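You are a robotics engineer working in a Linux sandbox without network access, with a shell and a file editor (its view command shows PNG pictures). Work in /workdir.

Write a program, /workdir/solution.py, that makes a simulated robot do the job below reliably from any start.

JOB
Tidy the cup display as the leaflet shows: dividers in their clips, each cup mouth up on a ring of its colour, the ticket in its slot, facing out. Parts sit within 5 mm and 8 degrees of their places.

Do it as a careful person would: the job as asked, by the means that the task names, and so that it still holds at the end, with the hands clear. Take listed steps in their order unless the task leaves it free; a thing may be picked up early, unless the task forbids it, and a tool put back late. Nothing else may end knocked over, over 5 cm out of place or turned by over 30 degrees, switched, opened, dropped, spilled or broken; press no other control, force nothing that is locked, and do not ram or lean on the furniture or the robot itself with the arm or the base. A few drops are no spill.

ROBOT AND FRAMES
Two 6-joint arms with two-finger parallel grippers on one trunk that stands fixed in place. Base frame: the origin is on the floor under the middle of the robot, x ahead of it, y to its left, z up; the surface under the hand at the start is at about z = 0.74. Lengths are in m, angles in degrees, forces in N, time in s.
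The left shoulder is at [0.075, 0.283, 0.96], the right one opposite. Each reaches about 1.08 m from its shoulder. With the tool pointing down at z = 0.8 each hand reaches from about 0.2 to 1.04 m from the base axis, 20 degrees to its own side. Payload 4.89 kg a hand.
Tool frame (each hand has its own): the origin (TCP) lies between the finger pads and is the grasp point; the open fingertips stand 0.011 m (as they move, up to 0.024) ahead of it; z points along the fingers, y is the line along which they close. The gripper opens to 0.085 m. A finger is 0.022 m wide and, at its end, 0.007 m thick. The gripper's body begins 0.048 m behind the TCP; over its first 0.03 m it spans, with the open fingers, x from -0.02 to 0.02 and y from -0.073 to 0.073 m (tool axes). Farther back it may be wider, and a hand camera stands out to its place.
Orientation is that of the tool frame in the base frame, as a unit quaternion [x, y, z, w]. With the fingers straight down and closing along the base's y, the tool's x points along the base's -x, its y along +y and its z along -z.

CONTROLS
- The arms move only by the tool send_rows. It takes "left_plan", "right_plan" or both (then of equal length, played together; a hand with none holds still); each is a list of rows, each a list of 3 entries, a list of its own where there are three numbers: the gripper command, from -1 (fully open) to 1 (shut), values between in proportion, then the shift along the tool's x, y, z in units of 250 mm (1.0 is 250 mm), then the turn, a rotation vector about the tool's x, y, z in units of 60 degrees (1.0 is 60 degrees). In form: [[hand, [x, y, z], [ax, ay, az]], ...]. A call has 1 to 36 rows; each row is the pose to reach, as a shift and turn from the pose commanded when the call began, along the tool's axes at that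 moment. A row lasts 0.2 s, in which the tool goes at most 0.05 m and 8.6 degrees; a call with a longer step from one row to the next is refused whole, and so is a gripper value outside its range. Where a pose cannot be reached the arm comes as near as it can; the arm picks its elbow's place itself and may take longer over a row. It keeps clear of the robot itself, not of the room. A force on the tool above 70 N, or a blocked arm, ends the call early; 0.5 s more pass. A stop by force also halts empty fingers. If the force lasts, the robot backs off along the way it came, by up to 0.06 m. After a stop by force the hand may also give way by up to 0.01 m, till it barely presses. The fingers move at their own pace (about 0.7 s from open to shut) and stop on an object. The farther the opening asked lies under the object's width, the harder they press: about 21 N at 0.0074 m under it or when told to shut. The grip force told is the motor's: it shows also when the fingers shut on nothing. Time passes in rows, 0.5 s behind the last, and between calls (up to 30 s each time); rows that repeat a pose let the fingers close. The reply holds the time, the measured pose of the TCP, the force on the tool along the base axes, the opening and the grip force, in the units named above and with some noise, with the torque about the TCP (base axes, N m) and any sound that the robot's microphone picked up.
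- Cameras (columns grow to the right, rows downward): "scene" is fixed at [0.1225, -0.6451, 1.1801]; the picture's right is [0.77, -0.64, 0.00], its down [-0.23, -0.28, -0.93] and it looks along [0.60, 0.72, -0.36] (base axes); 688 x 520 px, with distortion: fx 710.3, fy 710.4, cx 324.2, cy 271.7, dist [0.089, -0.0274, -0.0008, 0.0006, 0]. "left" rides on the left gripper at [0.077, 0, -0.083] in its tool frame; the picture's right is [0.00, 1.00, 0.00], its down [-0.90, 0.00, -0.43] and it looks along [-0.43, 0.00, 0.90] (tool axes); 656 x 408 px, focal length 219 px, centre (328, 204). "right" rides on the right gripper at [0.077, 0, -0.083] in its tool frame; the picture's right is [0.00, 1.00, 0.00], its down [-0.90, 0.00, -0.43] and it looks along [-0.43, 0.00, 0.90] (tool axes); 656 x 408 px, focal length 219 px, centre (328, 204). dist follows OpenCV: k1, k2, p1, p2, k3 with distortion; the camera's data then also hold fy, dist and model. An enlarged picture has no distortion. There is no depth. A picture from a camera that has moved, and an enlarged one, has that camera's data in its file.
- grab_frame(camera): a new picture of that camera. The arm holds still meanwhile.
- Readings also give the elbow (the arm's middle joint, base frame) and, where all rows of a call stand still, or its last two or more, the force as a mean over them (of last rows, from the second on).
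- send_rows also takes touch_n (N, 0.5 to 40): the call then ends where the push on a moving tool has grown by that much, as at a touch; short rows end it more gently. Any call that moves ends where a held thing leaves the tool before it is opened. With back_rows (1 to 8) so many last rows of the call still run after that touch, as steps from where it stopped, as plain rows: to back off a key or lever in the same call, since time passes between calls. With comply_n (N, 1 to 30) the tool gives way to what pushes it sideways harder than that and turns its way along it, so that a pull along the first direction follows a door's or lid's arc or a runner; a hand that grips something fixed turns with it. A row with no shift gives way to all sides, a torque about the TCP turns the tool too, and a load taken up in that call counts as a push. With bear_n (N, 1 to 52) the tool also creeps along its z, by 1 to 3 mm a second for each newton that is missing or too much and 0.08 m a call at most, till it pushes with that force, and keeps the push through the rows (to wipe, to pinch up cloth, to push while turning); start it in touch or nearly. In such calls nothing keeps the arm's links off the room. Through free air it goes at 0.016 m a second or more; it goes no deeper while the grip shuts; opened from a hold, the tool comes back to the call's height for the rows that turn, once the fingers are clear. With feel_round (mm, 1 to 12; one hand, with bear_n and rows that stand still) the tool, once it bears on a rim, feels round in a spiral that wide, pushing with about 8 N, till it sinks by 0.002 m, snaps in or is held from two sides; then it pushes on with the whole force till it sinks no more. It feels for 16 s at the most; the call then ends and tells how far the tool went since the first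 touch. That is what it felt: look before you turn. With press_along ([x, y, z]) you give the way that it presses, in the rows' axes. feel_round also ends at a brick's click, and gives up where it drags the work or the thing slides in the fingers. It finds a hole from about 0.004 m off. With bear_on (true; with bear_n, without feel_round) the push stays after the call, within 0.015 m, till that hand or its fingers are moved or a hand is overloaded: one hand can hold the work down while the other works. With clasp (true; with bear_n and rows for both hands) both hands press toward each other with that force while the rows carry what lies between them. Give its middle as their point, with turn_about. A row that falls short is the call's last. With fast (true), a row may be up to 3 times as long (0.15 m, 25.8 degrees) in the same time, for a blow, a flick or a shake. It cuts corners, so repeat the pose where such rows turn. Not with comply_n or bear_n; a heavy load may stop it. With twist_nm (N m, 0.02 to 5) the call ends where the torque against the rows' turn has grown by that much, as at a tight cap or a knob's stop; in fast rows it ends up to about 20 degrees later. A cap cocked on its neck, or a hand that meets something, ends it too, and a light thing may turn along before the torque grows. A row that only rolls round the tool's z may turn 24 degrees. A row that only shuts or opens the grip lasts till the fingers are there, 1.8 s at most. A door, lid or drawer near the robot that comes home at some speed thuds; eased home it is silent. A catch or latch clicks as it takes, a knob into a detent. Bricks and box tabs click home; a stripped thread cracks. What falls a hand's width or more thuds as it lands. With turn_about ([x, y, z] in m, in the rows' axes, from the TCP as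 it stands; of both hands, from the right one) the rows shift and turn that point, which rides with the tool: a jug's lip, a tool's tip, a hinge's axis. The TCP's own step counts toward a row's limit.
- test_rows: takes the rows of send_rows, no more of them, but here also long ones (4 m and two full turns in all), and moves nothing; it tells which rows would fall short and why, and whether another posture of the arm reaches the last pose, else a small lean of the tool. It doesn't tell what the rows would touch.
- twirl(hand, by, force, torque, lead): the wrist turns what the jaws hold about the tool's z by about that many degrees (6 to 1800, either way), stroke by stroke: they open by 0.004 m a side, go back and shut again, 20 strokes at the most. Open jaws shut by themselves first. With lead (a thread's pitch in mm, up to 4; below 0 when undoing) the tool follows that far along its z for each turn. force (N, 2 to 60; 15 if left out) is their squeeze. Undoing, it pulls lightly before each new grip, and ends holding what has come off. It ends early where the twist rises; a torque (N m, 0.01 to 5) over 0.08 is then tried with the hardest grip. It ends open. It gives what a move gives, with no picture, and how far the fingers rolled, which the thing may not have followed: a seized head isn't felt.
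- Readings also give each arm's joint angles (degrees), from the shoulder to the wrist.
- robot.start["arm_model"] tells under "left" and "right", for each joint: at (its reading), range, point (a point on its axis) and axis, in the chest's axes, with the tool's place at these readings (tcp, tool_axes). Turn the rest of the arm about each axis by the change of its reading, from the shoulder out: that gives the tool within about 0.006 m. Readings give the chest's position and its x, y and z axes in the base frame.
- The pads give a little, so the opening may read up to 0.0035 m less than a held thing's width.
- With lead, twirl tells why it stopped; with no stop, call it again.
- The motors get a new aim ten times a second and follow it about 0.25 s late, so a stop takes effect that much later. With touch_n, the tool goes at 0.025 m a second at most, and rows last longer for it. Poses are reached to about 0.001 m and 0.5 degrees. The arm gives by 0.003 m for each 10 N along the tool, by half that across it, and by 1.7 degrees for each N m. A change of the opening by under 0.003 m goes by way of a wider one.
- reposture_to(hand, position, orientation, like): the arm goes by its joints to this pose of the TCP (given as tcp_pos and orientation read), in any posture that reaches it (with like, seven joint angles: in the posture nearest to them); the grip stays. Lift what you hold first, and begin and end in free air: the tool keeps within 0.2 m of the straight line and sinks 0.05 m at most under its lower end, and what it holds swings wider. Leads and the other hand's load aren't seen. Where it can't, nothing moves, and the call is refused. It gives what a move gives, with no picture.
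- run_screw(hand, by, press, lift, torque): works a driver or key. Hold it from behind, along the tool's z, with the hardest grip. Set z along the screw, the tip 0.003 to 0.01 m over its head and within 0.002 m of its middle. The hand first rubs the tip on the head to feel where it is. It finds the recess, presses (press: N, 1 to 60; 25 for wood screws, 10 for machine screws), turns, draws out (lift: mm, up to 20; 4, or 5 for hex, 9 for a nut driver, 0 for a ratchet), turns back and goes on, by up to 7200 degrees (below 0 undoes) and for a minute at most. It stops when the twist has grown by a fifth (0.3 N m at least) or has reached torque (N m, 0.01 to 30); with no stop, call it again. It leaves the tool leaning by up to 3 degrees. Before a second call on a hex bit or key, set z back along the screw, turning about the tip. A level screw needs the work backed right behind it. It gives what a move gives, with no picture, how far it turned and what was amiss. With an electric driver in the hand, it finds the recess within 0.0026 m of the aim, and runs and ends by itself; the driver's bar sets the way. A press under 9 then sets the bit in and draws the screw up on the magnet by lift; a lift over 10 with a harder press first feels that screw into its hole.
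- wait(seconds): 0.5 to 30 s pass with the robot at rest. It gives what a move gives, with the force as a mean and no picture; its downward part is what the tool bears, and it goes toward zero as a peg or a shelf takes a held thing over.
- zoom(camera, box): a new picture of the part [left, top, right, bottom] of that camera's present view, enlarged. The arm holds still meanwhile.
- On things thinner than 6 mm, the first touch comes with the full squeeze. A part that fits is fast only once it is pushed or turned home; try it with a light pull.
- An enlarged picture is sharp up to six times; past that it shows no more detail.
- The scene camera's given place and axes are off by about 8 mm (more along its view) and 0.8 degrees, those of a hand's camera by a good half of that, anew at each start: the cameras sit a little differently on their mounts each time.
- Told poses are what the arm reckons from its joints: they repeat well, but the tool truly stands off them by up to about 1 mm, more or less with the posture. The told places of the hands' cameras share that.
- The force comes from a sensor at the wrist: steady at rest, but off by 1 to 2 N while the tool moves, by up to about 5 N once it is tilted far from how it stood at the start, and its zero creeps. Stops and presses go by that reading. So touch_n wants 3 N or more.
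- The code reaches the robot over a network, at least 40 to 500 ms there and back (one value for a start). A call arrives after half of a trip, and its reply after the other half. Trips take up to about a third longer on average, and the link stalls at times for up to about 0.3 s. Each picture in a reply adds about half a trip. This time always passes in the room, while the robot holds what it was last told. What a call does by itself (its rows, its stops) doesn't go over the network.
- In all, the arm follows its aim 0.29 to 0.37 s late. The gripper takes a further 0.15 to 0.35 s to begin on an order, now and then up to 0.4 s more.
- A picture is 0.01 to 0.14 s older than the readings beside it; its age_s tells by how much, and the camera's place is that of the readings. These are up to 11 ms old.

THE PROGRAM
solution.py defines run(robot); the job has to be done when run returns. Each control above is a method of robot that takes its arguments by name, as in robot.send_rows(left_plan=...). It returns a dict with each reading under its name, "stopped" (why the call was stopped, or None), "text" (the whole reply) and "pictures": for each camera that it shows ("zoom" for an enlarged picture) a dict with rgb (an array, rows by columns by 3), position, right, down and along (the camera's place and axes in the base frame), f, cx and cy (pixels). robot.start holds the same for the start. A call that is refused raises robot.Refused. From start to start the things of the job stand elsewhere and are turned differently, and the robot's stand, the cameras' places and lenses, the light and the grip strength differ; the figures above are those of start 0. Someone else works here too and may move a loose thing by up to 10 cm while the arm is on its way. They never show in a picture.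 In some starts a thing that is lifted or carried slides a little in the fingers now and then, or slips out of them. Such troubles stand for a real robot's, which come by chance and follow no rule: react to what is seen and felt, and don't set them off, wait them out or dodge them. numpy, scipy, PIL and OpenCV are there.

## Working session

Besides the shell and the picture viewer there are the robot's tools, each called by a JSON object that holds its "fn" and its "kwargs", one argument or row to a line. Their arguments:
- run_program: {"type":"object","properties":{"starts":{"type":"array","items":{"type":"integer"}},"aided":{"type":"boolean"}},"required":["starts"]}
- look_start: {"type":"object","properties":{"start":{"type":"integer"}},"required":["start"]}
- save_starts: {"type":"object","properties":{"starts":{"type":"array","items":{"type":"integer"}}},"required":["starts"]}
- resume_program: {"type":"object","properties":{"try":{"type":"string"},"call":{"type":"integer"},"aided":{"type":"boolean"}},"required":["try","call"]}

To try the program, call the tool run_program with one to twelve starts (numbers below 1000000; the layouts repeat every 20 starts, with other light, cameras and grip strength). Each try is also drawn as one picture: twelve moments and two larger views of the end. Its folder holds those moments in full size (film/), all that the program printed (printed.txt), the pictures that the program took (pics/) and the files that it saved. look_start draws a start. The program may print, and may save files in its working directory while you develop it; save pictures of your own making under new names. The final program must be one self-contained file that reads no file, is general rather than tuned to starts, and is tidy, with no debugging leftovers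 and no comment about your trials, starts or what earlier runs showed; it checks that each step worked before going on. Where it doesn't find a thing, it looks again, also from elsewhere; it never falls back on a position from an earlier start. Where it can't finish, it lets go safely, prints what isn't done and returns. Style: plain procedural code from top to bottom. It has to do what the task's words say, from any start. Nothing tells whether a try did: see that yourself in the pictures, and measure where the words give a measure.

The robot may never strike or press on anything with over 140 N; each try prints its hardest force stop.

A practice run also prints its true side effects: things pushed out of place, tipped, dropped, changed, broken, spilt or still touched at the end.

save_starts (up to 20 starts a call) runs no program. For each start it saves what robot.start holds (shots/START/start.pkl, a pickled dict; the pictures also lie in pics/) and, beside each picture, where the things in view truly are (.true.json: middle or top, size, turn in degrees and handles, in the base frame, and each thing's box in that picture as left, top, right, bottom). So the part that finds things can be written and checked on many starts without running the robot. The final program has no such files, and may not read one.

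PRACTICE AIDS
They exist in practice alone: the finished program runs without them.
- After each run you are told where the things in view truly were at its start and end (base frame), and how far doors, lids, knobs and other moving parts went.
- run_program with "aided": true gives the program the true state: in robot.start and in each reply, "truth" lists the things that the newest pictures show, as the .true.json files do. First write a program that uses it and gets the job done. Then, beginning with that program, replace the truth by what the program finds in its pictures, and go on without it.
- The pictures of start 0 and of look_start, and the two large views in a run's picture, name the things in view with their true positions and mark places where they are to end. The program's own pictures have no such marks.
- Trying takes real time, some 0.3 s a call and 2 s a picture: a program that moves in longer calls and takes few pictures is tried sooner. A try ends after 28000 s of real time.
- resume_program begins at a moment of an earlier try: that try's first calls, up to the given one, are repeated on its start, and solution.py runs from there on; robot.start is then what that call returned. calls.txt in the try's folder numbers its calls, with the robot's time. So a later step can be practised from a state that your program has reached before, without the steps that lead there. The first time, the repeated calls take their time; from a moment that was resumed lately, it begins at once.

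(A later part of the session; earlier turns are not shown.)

```bash
cd /workdir; cat src/p1_core.py; cat dev/wrap.py dev/spies.py dev/resume.py dev/run_nest.py dev/inject2.py
```

```text
"""Tidies the cup display: dividers into their clips, cups onto their rings, ticket into its slot.

Everything is found with the hands' cameras. Poses are 4 x 4 matrices, lengths are in m and
angles in degrees. These plain records are passed about:

thing  a cup or a plate (divider or ticket): its kind, colour and pose
solid  a box or a cone that is to be kept clear of, or that may hide something
view   a picture, as maps of light and colour, with the pose of the tool that took it
grip   a way to hold a thing: the tool's pose in the thing's frame and the fingers' openings
plan   a thing, a hand, a grip, the hold as it really is, and the goal that the thing is to go to
S      all that is known of the robot and the table at present
"""
from itertools import product
from types import SimpleNamespace

import cv2
import numpy as np
from scipy import ndimage
from scipy.optimize import least_squares, minimize
from scipy.spatial.transform import Rotation

# The robot.
SIDE = {"left": 1, "right": -1}
OTHER = {"left": "right", "right": "left"}
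ARM_BASE = np.array([0.06, 0.42, 0.96])
UPPER_ARM, FOREARM, WRIST_ASIDE, WRIST_AHEAD, HAND_LENGTH = 0.425, 0.392, 0.134, 0.1, 0.242
JOINT_RANGE = np.array([[-100, 100], [-70, 100], [14, 155], [-40, 220], [22, 158], [-168, 168]])
TRUNK_FRONT = 0.23
OPEN, FINGER_WIDTH = 0.085, 0.022
CAMERA = np.array([[0, -0.9026, -0.4305, 0.077], [1, 0, 0, 0], [0, -0.4305, 0.9026, -0.083], [0, 0, 0, 1]])

# The shelf, from its middle ring: x toward its back wall, y to the left, z up from its floor.
FLOOR = 0.012
RINGS = np.array([[x, y, 0] for x in (0.067, 0, -0.067) for y in (0.067, -0.067, 0)])
RING_RADII = (0.0216, 0.0250)
CLIP_Y = 0.1105
SLOT_X, SLOT_DEPTH = -0.122, 0.010
# Its parts as boxes: floor, front wall, back wall, ticket holder and the four clips.
SHELF_PARTS = [([-0.131, -0.125, -FLOOR], [0.1115, 0.125, 0]),
               ([-0.112, -0.125, 0], [-0.107, 0.125, 0.018]),
               ([0.1065, -0.125, 0], [0.1115, 0.125, 0.040]),
               ([-0.129, -0.038, 0], [-0.116, 0.038, 0.010]),
               *(([x, y - 0.006, 0], [x + 0.013, y + 0.006, z])
                 for x, z in ((-0.107, 0.016), (0.0935, 0.03)) for y in (CLIP_Y, -CLIP_Y))]

# The parts, from their middles. A cup's z points to its mouth, a plate's y across its faces.
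CUP_HALF, CUP_FOOT, CUP_RIM, CUP_SLOPE = 0.0315, 0.0208, 0.0285, 5.7
CUP_PRINT = (-0.025, 0.029)
CUP_LYING = (83, 0.025)
PLATE_HALF = {"divider": np.array([0.105, 0.0015, 0.045]), "ticket": np.array([0.035, 0.002, 0.021])}
PLATE_COUNT = {"divider": 2, "ticket": 1}
PART_COUNT = len(RINGS) + sum(PLATE_COUNT.values())
PRINT_LINE = {"divider": (-0.039, 0.010), "ticket": (0.0135, 0.022)}
RACK_FLOOR = 0.006
LEAFLET_WIDTH, LEAFLET_LENGTH = 0.42, 0.31
HUES = {"red": (0, 15), "orange": (27, 12), "green": (130, 40), "blue": (220, 28)}
CUP_COLOURS = ("green", "orange", "blue")

# How far from its expected outline the edges of a held plate are sought, round by round.
SLIDE_MARGINS = (0.014, 0.008, 0.004, 0.0025)

UP = np.array([0, 0, 1.0])
TOOL_DOWN = np.diag([-1.0, 1, -1, 1])
BACK = np.array([[1, 0, 0, 0], [0, 1, 0, 0], [0, 0, 1, -0.14], [0, 0, 0, 1]])

S = SimpleNamespace()


class Trouble(Exception):
    """A step did not go as planned."""


# ---------------------------------------------------------------- poses

def shift(offset):
    offset = np.asarray(offset, float)
    pose = np.tile(np.eye(4), offset.shape[:-1] + (1, 1))
    pose[..., :3, 3] = offset
    return pose


def turn(vector):
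    vector = np.asarray(vector, float)
    pose = np.tile(np.eye(4), vector.shape[:-1] + (1, 1))
    matrices = Rotation.from_rotvec(vector.reshape(-1, 3), degrees=True).as_matrix()
    pose[..., :3, :3] = matrices.reshape(vector.shape + (3,))
    return pose


def about(axis, angle):
    return turn(np.multiply.outer(angle, np.eye(3)["xyz".index(axis)]))


def raised(pose, height):
    return shift(np.multiply.outer(height, UP)) @ pose


def inverse(pose):
    return np.linalg.inv(pose)


def rotation_of(pose):
    return Rotation.from_matrix(pose[..., :3, :3]).as_rotvec(degrees=True)


def carried(pose, points):
    return points @ np.swapaxes(pose[..., :3, :3], -1, -2) + pose[..., None, :3, 3]


def length(vectors):
    return np.sqrt((np.asarray(vectors) ** 2).sum(-1))


def unit(vectors):
    return vectors / (length(vectors)[..., None] + 1e-12)


def heading(vectors):
    return np.degrees(np.arctan2(vectors[..., 1], vectors[..., 0]))


def toward(angle):
    angle = np.radians(angle)
    return np.stack([np.cos(angle), np.sin(angle), np.zeros_like(angle)], -1)


def tilt(pose):
    return np.degrees(np.arccos(np.clip(pose[..., 2, 2], -1, 1)))


def wrapped(angle):
    return (angle + 180) % 360 - 180


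def grid(*axes):
    return np.stack(np.meshgrid(*axes, indexing="ij"), -1).astype(float)


def tool_pose(values):
    """A tool pose from x, y, z, its lean about the base's x and y, and its spin."""
    values = np.asarray(values, float)
    return shift(values[..., :3]) @ turn(values[..., 3:] * [1, 1, 0]) @ about("z", values[..., 5]) @ TOOL_DOWN


def tool_values(pose):
    upright = pose @ TOOL_DOWN
    lean = unit(np.cross(UP, upright[:3, 2])) * tilt(upright)
    return np.r_[pose[:3, 3], lean[:2], heading((turn(-lean) @ upright)[:3, 0])]


# ---------------------------------------------------------------- the arms and the room they need

def posture(hand, poses):
    """The six joint angles and the corners of the arm, from the wrist to the shoulder."""
    side = SIDE[hand]
    base = ARM_BASE * [1, side, 1]
    tool_x, tool_z = poses[..., :3, 0], poses[..., :3, 2]
    wrist = poses[..., :3, 3] - HAND_LENGTH * tool_z
    out = np.maximum(length((wrist - base)[..., :2]), WRIST_ASIDE + 0.01)
    swing = heading(wrist - base) + side * np.degrees(np.arcsin(WRIST_ASIDE / out))
    ahead, aside = toward(swing), toward(swing + 90)
    axis = unit(np.cross(tool_z, aside))
    knuckle = wrist - WRIST_AHEAD * axis
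    far, high = ((knuckle - base) * ahead).sum(-1), knuckle[..., 2] - base[2]
    bend = np.arccos(np.clip((far ** 2 + high ** 2 - UPPER_ARM ** 2 - FOREARM ** 2) / (2 * UPPER_ARM * FOREARM), -1, 1))
    lift = np.arctan2(far, high) - np.arctan2(FOREARM * np.sin(bend), UPPER_ARM + FOREARM * np.cos(bend))
    pitch = np.arctan2(-axis[..., 2], (axis * ahead).sum(-1))
    yaw = np.arccos(np.clip((tool_z * aside).sum(-1), -1, 1))
    roll = np.arctan2((np.cross(axis, tool_x) * tool_z).sum(-1), -(tool_x * axis).sum(-1))
    angles = np.degrees(np.stack([-np.radians(swing), lift, bend, lift + bend - pitch, yaw, roll], -1))
    elbow = base + UPPER_ARM * (np.sin(lift)[..., None] * ahead + np.cos(lift)[..., None] * UP)
    inward = -side * WRIST_ASIDE * aside
    corners = [wrist, knuckle, knuckle - inward, elbow, elbow + inward, base + inward]
    return angles, np.stack(corners, -2)


def tool_at(hand, angles):
    """The tool's pose at these joint angles."""
    swing, lift, bend, pitch, yaw, roll = np.moveaxis(angles, -1, 0)
    shoulder = shift(ARM_BASE * [1, SIDE[hand], 1]) @ about("z", -swing) @ about("y", lift)
    elbow = shoulder @ shift(UPPER_ARM * UP) @ about("y", bend)
    wrist = elbow @ shift([0, -SIDE[hand] * WRIST_ASIDE, FOREARM]) @ about("y", -pitch) @ shift([WRIST_AHEAD, 0, 0])
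    return wrist @ about("x", 90 - yaw) @ TOOL_DOWN @ about("z", -roll) @ shift(HAND_LENGTH * UP)


def reaches(hand, poses, spare=0):
    angles, corners = posture(hand, poses)
    in_range = ((angles > JOINT_RANGE[:, 0] + spare) & (angles < JOINT_RANGE[:, 1] - spare)).all(-1)
    return in_range & (corners[..., :2, 0].min(-1) > TRUNK_FRONT)


def finger_tip(width):
    return np.sqrt(0.0575 ** 2 - (width / 2 - 0.006) ** 2) - 0.0332


def gripper_balls(width):
    """Balls (x, y, z, radius) in the tool frame that fill the gripper."""
    half, tip = width / 2, finger_tip(width)
    knob = np.array([half + 0.026, tip - 0.051])
    elbow = np.array([np.interp(width, [0, 0.05, OPEN], [0.057, 0.064, 0.065]), -0.063 - 0.28 * width])
    pivot = np.array([half + 0.005, tip - 0.046])
    finger = [[x, half + 0.0035, tip - z, 0.0037] for x in (-0.0078, 0, 0.0078) for z in np.linspace(0.0035, 0.034, 5)]
    finger += [[x, half + 0.0085, tip - z, 0.0044] for x in (-0.0035, 0.0035) for z in np.linspace(0.011, 0.039, 4)]
    for x in (-1, 1):
        finger += [[x * 0.0075, *point, 0.0068] for point in np.linspace(knob, elbow, 4)]
        finger += [[x * 0.006, *(knob + pivot) / 2, 0.007]]
        finger += [[x * 0.0125, *point, 0.0075] for point in np.linspace(pivot, [0.012, -0.078], 4)]
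    finger += [[0, 0.012, -0.068, 0.021], [0, 0.03, -0.085, 0.02]]
    body = [[0, 0, -z, 0.043] for z in np.linspace(0.125, 0.2, 4)]
    body += [[-0.04, 0, -0.095, 0.021], [-0.04, 0, -0.115, 0.021], [0.081, 0, -0.099, 0.021], [0.055, 0, -0.114, 0.016]]
    return np.vstack([finger, np.array(finger) * [1, -1, 1, 1], body])


def placed(poses, balls):
    centres = carried(poses, balls[:, :3])
    return np.concatenate([centres, np.broadcast_to(balls[:, 3:], centres.shape[:-1] + (1,))], -1)


def arm_balls(hand, poses):
    corners = posture(hand, poses)[1]
    balls = []
    for link, shares, radius in ((0, (-0.1, 0.45), 0.06), (1, (-0.1,), 0.068), (1, (0.45, 1.05), 0.078),
                                 (2, np.linspace(0.14, 1, 7), 0.06), (4, np.linspace(0, 1, 6), 0.075)):
        start, end = corners[..., link, None, :], corners[..., link + 1, None, :]
        centres = start + np.array(shares)[:, None] * (end - start)
        balls.append(np.concatenate([centres, np.full(centres.shape[:-1] + (1,), radius)], -1))
    return np.concatenate(balls, -2)


def robot_balls(hand, poses, width):
    return np.concatenate([placed(poses, gripper_balls(width)), arm_balls(hand, poses)], -2)


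def cup_radius(height):
    return CUP_FOOT + (height + CUP_HALF) * np.tan(np.radians(CUP_SLOPE))


def thing_balls(thing):
    """Balls in the thing's own frame that fill it."""
    if thing.kind == "cup":
        return np.array([[*(toward(angle) * (cup_radius(z) - 0.003) + z * UP), 0.004]
                         for z in (-0.0275, 0, 0.0275) for angle in range(0, 360, 30)])
    x, y, z = PLATE_HALF[thing.kind]
    spots = grid(np.linspace(y - x, x - y, int(x * 200)), [0], [y - z, 0, z - y]).reshape(-1, 3)
    return np.c_[spots, np.full(len(spots), y)]


def solid_box(pose, low, high):
    low, high = np.array(low), np.array(high)
    return SimpleNamespace(pose=pose @ shift((low + high) / 2), half=(high - low) / 2, cup=False)


def solid_of(thing):
    cup = thing.kind == "cup"
    half = np.array([CUP_RIM, CUP_RIM, CUP_HALF]) if cup else PLATE_HALF[thing.kind]
    return SimpleNamespace(pose=thing.pose, half=half, cup=cup)


def distance_to(solid, points):
    local = (points - solid.pose[:3, 3]) @ solid.pose[:3, :3]
    if solid.cup:
        wall = cup_radius(np.clip(local[..., 2], -CUP_HALF, CUP_HALF)) + 0.001
        beyond = np.stack([length(local[..., :2]) - wall, abs(local[..., 2]) - CUP_HALF], -1)
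    else:
        beyond = abs(local) - solid.half
    return length(np.maximum(beyond, 0)) + np.minimum(beyond.max(-1), 0)


def clearance(balls, obstacles, enough=0.05):
    """The least gap between each set of balls and the obstacles, counted up to enough."""
    flat = balls.reshape(-1, 4)
    gaps = np.full(len(flat), enough)
    bottom = flat[:, 2] - flat[:, 3]
    for solid in obstacles:
        extent = abs(solid.pose[:3, :3]) @ solid.half + enough
        near = np.flatnonzero(bottom < solid.pose[2, 3] + extent[2])
        for axis in (0, 1):
            near = near[abs(flat[near, axis] - solid.pose[axis, 3]) < extent[axis] + flat[near, 3]]
        gaps[near] = np.minimum(gaps[near], distance_to(solid, flat[near, :3]) - flat[near, 3])
    return gaps.reshape(balls.shape[:-1]).min(-1)


def gap_between(balls, others):
    balls, others = balls[..., None, :], others[..., None, :, :]
    return (length(balls[..., :3] - others[..., :3]) - balls[..., 3] - others[..., 3]).min((-1, -2))


def gap_between_arms(hand, poses, other_poses):
    hull = np.array([[0, 0, -0.02, 0.06], [0, 0, -0.08, 0.075], [0.07, 0, -0.1, 0.035], [0, 0, -0.17, 0.05]])
    return gap_between(np.concatenate([placed(poses, hull), arm_balls(hand, poses)], -2),
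                       np.concatenate([placed(other_poses, hull), arm_balls(OTHER[hand], other_poses)], -2))


# ---------------------------------------------------------------- readings and moves

def tool(hand):
    pose = shift(S.reading[hand + "_tcp_pos"])
    pose[:3, :3] = Rotation.from_quat(S.reading[hand + "_orientation"]).as_matrix()
    return pose


def opening(hand):
    return S.reading[hand + "_gripper_width"]


def squeeze(hand):
    return S.reading[hand + "_gripper_force"]


def wrist_force(hand):
    return np.array(S.reading[hand + "_wrist_force"])


def send(hand, poses, **options):
    """One call through the poses. Returns why it was stopped, or None."""
    steps = inverse(tool(hand)) @ np.array(poses)
    command = float(np.clip(1 - 2 * S.width[hand] / OPEN, -1, 1))
    rows = [[command, (step[:3, 3] / 0.25).tolist(), (rotation_of(step) / 60).tolist()] for step in steps]
    S.reading = S.robot.send_rows(**{hand + "_plan": rows}, **options)
    return S.reading["stopped"]


def follow(hand, path, step=0.04, **options):
    """Takes the tool in straight legs through the poses. Returns why it was stopped, or None."""
    rows = [tool(hand)]
    for goal in path:
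        start = rows[-1]
        leg = inverse(start) @ goal
        count = int(max(length(leg[:3, 3]) / step, length(rotation_of(leg)) / 7.5)) + 1
        shares = np.arange(1, count + 1)[:, None] / count
        rows.extend(start @ shift(shares * leg[:3, 3]) @ turn(shares * rotation_of(leg)))
    rows = np.array(rows[1:])
    while len(rows):
        within = length(rotation_of(inverse(tool(hand)) @ rows[:34])) < 150
        count = int(np.cumprod(within).sum())
        stopped = send(hand, rows[:count], **options)
        if stopped:
            return stopped
        miss = inverse(tool(hand)) @ rows[count - 1]
        if length(miss[:3, 3]) > 0.009 or length(rotation_of(miss)) > 2:
            return "the arm fell short"
        rows = rows[count:]
    return None


def move(hand, *path, **options):
    stopped = follow(hand, path, **options)
    if stopped:
        raise Trouble(f"a move of the {hand} hand ended early ({stopped})")


def set_fingers(hand, width):
    S.width[hand] = width
    send(hand, [tool(hand)] * 2)


# ---- dev only
import pickle, time, traceback
np.set_printoptions(precision=4, suppress=True, linewidth=200)
LOG = []
TRUTH = {}
LOGFILE = open('log.pkl', 'wb')
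NOTES = open('notes.txt', 'w', buffering=1)
def note(*a):
    print(f"[c{S.robot.calls} v{len(LOG)-1} t{S.reading['time']:.0f}]", *a, file=NOTES)
_view_of = view_of
def view_of(hand, picture, *within):
    LOG.append(None); pickle.dump(dict(hand=hand, pic={k: v for k, v in picture.items() if k != 'rgb'}, png=cv2.imencode('.png', picture['rgb'])[1],
                    reading={k: v for k, v in S.reading.items() if k not in ('pictures', 'arm_model', 'truth', 'text')},
                    truth=TRUTH.get('last'), mount=dict(S.mount), stage=getattr(S, "stage", ""), within=within,
                    state=pickle.dumps({k: v for k, v in vars(S).items() if k not in ('robot', 'reading')}), call=getattr(S.robot, 'calls', 0)), LOGFILE); LOGFILE.flush()
    v = _view_of(hand, picture, *within); v.index = len(LOG) - 1
    return v
def _things(r):
    t = r.get('truth')
    return t['things'] if isinstance(t, dict) else t
class Spy:
    def __init__(self, robot):
        self.robot, self.start, self.Refused, self.calls = robot, robot.start, robot.Refused, 0
        TRUTH['last'] = _things(robot.start)
    def __getattr__(self, name):
        def call(**kw):
            r = getattr(self.robot, name)(**kw); self.calls += 1
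            if r.get('truth') and name == 'grab_frame': TRUTH['last'] = _things(r)
            if name != 'grab_frame':
                extra = [l for l in r['text'].split('\n') if l and not l.startswith(('time:', 'left_', 'right_', 'chest', 'left joints', 'right joints', 'truth'))]
                if extra or r['stopped']: note("   !!", r['stopped'], [e[:160] for e in extra])
            return r
        return call
def dump():
    LOGFILE.close()
def vs_truth(thing, pose=None):
    pose = thing.pose if pose is None else pose
    key = {'cup': getattr(thing, 'colour', '') + ' paper cup', 'divider': 'shelf divider', 'ticket': 'cup price ticket'}[thing.kind]
    ts = [t for t in TRUTH.get('last') or [] if t['name'] == key]
    own = f"at {np.round(pose[:3,3]*1000,1)} tilt {tilt(pose):.1f}"
    if not ts: return own
    t = min(ts, key=lambda t: length(np.array(t['centre']) - pose[:3, 3]))
    return own + f" | err {np.round((pose[:3,3]-t['centre'])*1000,1)} true tilt {t['tilt']} yaw {t['yaw']}"
S.stage = ''
def _spy(name, before=None, after=None):
    f = globals()[name]
    def g(*a, **k):
        S.stage = name
        if before: before(*a, **k)
        r = f(*a, **k)
        if after: after(r, *a, **k)
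        return r
    globals()[name] = g
_spy('take', lambda p: note('== TAKE', name_of(p.thing), p.hand, f"lean {tilt(p.grip.pose @ TOOL_DOWN):.0f} final {int(p.final)} goal {np.round(p.goal[:3,3],3)} tilt {tilt(p.goal):.0f} score {p.score:.1f}", vs_truth(p.thing)),
     lambda r, p: note('   gripped', opening(p.hand), squeeze(p.hand), 'under', round((p.grip.span - S.width[p.hand]) * 1000, 1)))
_spy('see_held_plate', None, lambda r, p, *a: note('   held', a, opening(p.hand), squeeze(p.hand), vs_truth(p.thing)))
_spy('let_go', lambda p: note('   letgo', opening(p.hand), squeeze(p.hand), wrist_force(p.hand), np.round(((tool(p.hand) @ inverse(p.hold))[:3,3]-p.goal[:3,3])*1000,1)))
_spy('set_down_cup', None, lambda r, p: note('   done', vs_truth(p.thing), np.round((p.thing.pose[:3,3]-p.goal[:3,3])*1000,1)))
_spy('set_in_plate', None, lambda r, p: note('   done', vs_truth(p.thing), np.round((inverse(p.goal) @ p.thing.pose)[:3,3]*1000,1)))
_spy('take_stock', None, lambda r, v: note('STOCK', r, len(S.things), [(name_of(t), np.round(t.pose[:3,3],3).tolist(), round(float(tilt(t.pose)))) for t in S.things]))
_spy('calibrate', None, lambda r, v: note('calib', r, S.shelf.pose[:3,3], heading(S.shelf.pose[:3,0])))
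_spy('get_clear', lambda: note('TROUBLE', traceback.format_exc(limit=-2)[-500:].replace('\n', ' | ')))
_spy('shelf_views'); _spy('table_views'); _spy('study'); _spy('inspect_shelf'); _spy('carry')
_fit = fit
def fit(thing, views, *a, **k):
    r = _fit(thing, views, *a, **k)
    if len(views) <= 2 and S.stage not in ('take_stock', 'shelf_views') and (thing.kind != 'cup' or np.any(a[0])) and hasattr(S.robot, 'calls'):
        note(f"      fit {thing.kind} seen {r.seen:.2f}/{r.expected} moved {np.round((r.pose[:3,3]-thing.pose[:3,3])*1000,1)} {length(rotation_of(inverse(thing.pose) @ r.pose)):.1f}")
    return r
def _hold(p): return f"hold {np.round(p.hold[:3,3]*1000,1)} lean {tilt(p.hold @ TOOL_DOWN):.0f}"
_spy('pick_up', lambda p: note('== PICKUP', p.thing.kind, p.hand, 'slant', p.grip.slant, 'open', round(p.grip.open, 4), 'shut', p.grip.shut, np.round(p.grip.hold[:3,3]*1000), f"toollean {tilt(p.thing.pose @ p.hold @ TOOL_DOWN):.0f} score {p.score:.1f}", 'prop', p.prop and np.round(p.prop.hold[:3,3]*1000), vs_truth(p.thing)),
     lambda r, p: note('   lifted', opening(p.hand), squeeze(p.hand), wrist_force(p.hand)))
_spy('reach_in', None, lambda r, p, *a: note('   reached', p.hand, np.round((inverse(p.thing.pose @ p.hold) @ tool(p.hand))[:3,3]*1000,1), wrist_force(p.hand), vs_truth(p.thing)))
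_spy('prop_up', None, lambda r, p, a: note('   propped', opening(p.hand), squeeze(p.hand), wrist_force(p.hand)))
_spy('study_held', None, lambda r, p: note('   studied', _hold(p), vs_truth(p.thing)))
_spy('hand_over', None, lambda r, p, g: note('   handed', r.hand, _hold(r), opening(r.hand), squeeze(r.hand), wrist_force(r.hand)))
_spy('back_off', lambda p: note('   back_off', p.hand, opening(p.hand), squeeze(p.hand), wrist_force(p.hand), '| other', opening(OTHER[p.hand]), squeeze(OTHER[p.hand]), wrist_force(OTHER[p.hand])))
_spy('read_print', None, lambda r, p, *a: note('   read', p.read))
def restore(robot, run, call):
    f = open(f'/workdir/runs/{run}/log.pkl', 'rb'); best = None
    try:
        while True:
            e = pickle.load(f)
            if e['call'] <= call: best = e
    except EOFError: pass
    begin(Spy(robot)); vars(S).update(pickle.loads(best['state']))
    S.reading = dict(best['reading'], **{k: v for k, v in robot.start.items() if k != 'pictures'})
    return best
def truth_of(name, near):
    return min((t for t in TRUTH['last'] if name in t['name']), key=lambda t: length(np.array(t['centre']) - near))
def run(robot):
    restore(robot, '034_start123', 44); S.width = dict(left=OPEN, right=OPEN)
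    up = [t for t in S.things if t.kind == 'cup' and t.pose[2, 2] > 0.95]
    top, low = [next(t for t in up if t.colour == c) for c in ('orange', 'green')]
    plan = best_transfer(top, rim_grips(), spun(raised(low.pose, 0.075), 10))
    take(plan); carry(plan)
    set_fingers(plan.hand, 0.012); S.holding = None
    move(plan.hand, raised(tool(plan.hand), 0.05)); S.things = all_but(top)
    look(plan.hand)
    print([(t['name'], t['centre'], t['tilt']) for t in TRUTH['last'] if 'paper cup' in t['name'] and length(np.array(t['centre'])[:2] - low.pose[:2, 3]) < 0.06])
    S.stage = 'table_views'
    V = [view for again in (False, True) for hand in SIDE for view in table_views(hand, again)]
    take_stock(V)
    S.stage = 'x'; look('left')
    dump()
_carry2 = carry
INJ2 = SimpleNamespace(rng=None, n=0)
def carry(plan):
    if INJ2.rng is None:
        INJ2.rng = np.random.default_rng(int(S.robot.start['pictures']['left']['rgb'].astype(int).sum()))
    r, sat = INJ2.rng, [c for c in cups_but(plan.thing) if seated(c)]
    if plan.final and plan.thing.kind == 'cup' and len(sat) >= 2 + 2 * INJ2.n and INJ2.n < 4 and not strays_on_shelf()[1:]:
        INJ2.n += 1
        goal = plan.goal
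        spot = sat[r.integers(len(sat))].pose[:3, 3] + [*r.normal(size=2) * r.choice([0.006, 0.02, 0.03]), 0.063]
        plan.goal = shift(spot - goal[:3, 3]) @ goal
        try:
            path = free_route(plan.hand, raised(plan.goal @ plan.hold, 0.02), placed(inverse(plan.hold), thing_balls(plan.thing)), plan.thing)
        finally:
            plan.goal = goal
        bear(plan, path[:1], 0.025); bear(plan, [*path[1:], path[-1]], 0.03)
        note('## INJECT', name_of(plan.thing), np.round(plan.thing.pose[:3, 3], 3))
        set_fingers(plan.hand, 0.012)
        follow(plan.hand, [raised(tool(plan.hand), 0.03)])
        set_fingers(plan.hand, 0)
        bear(plan, [tool(plan.hand)], 0.03)
    _carry2(plan)
```

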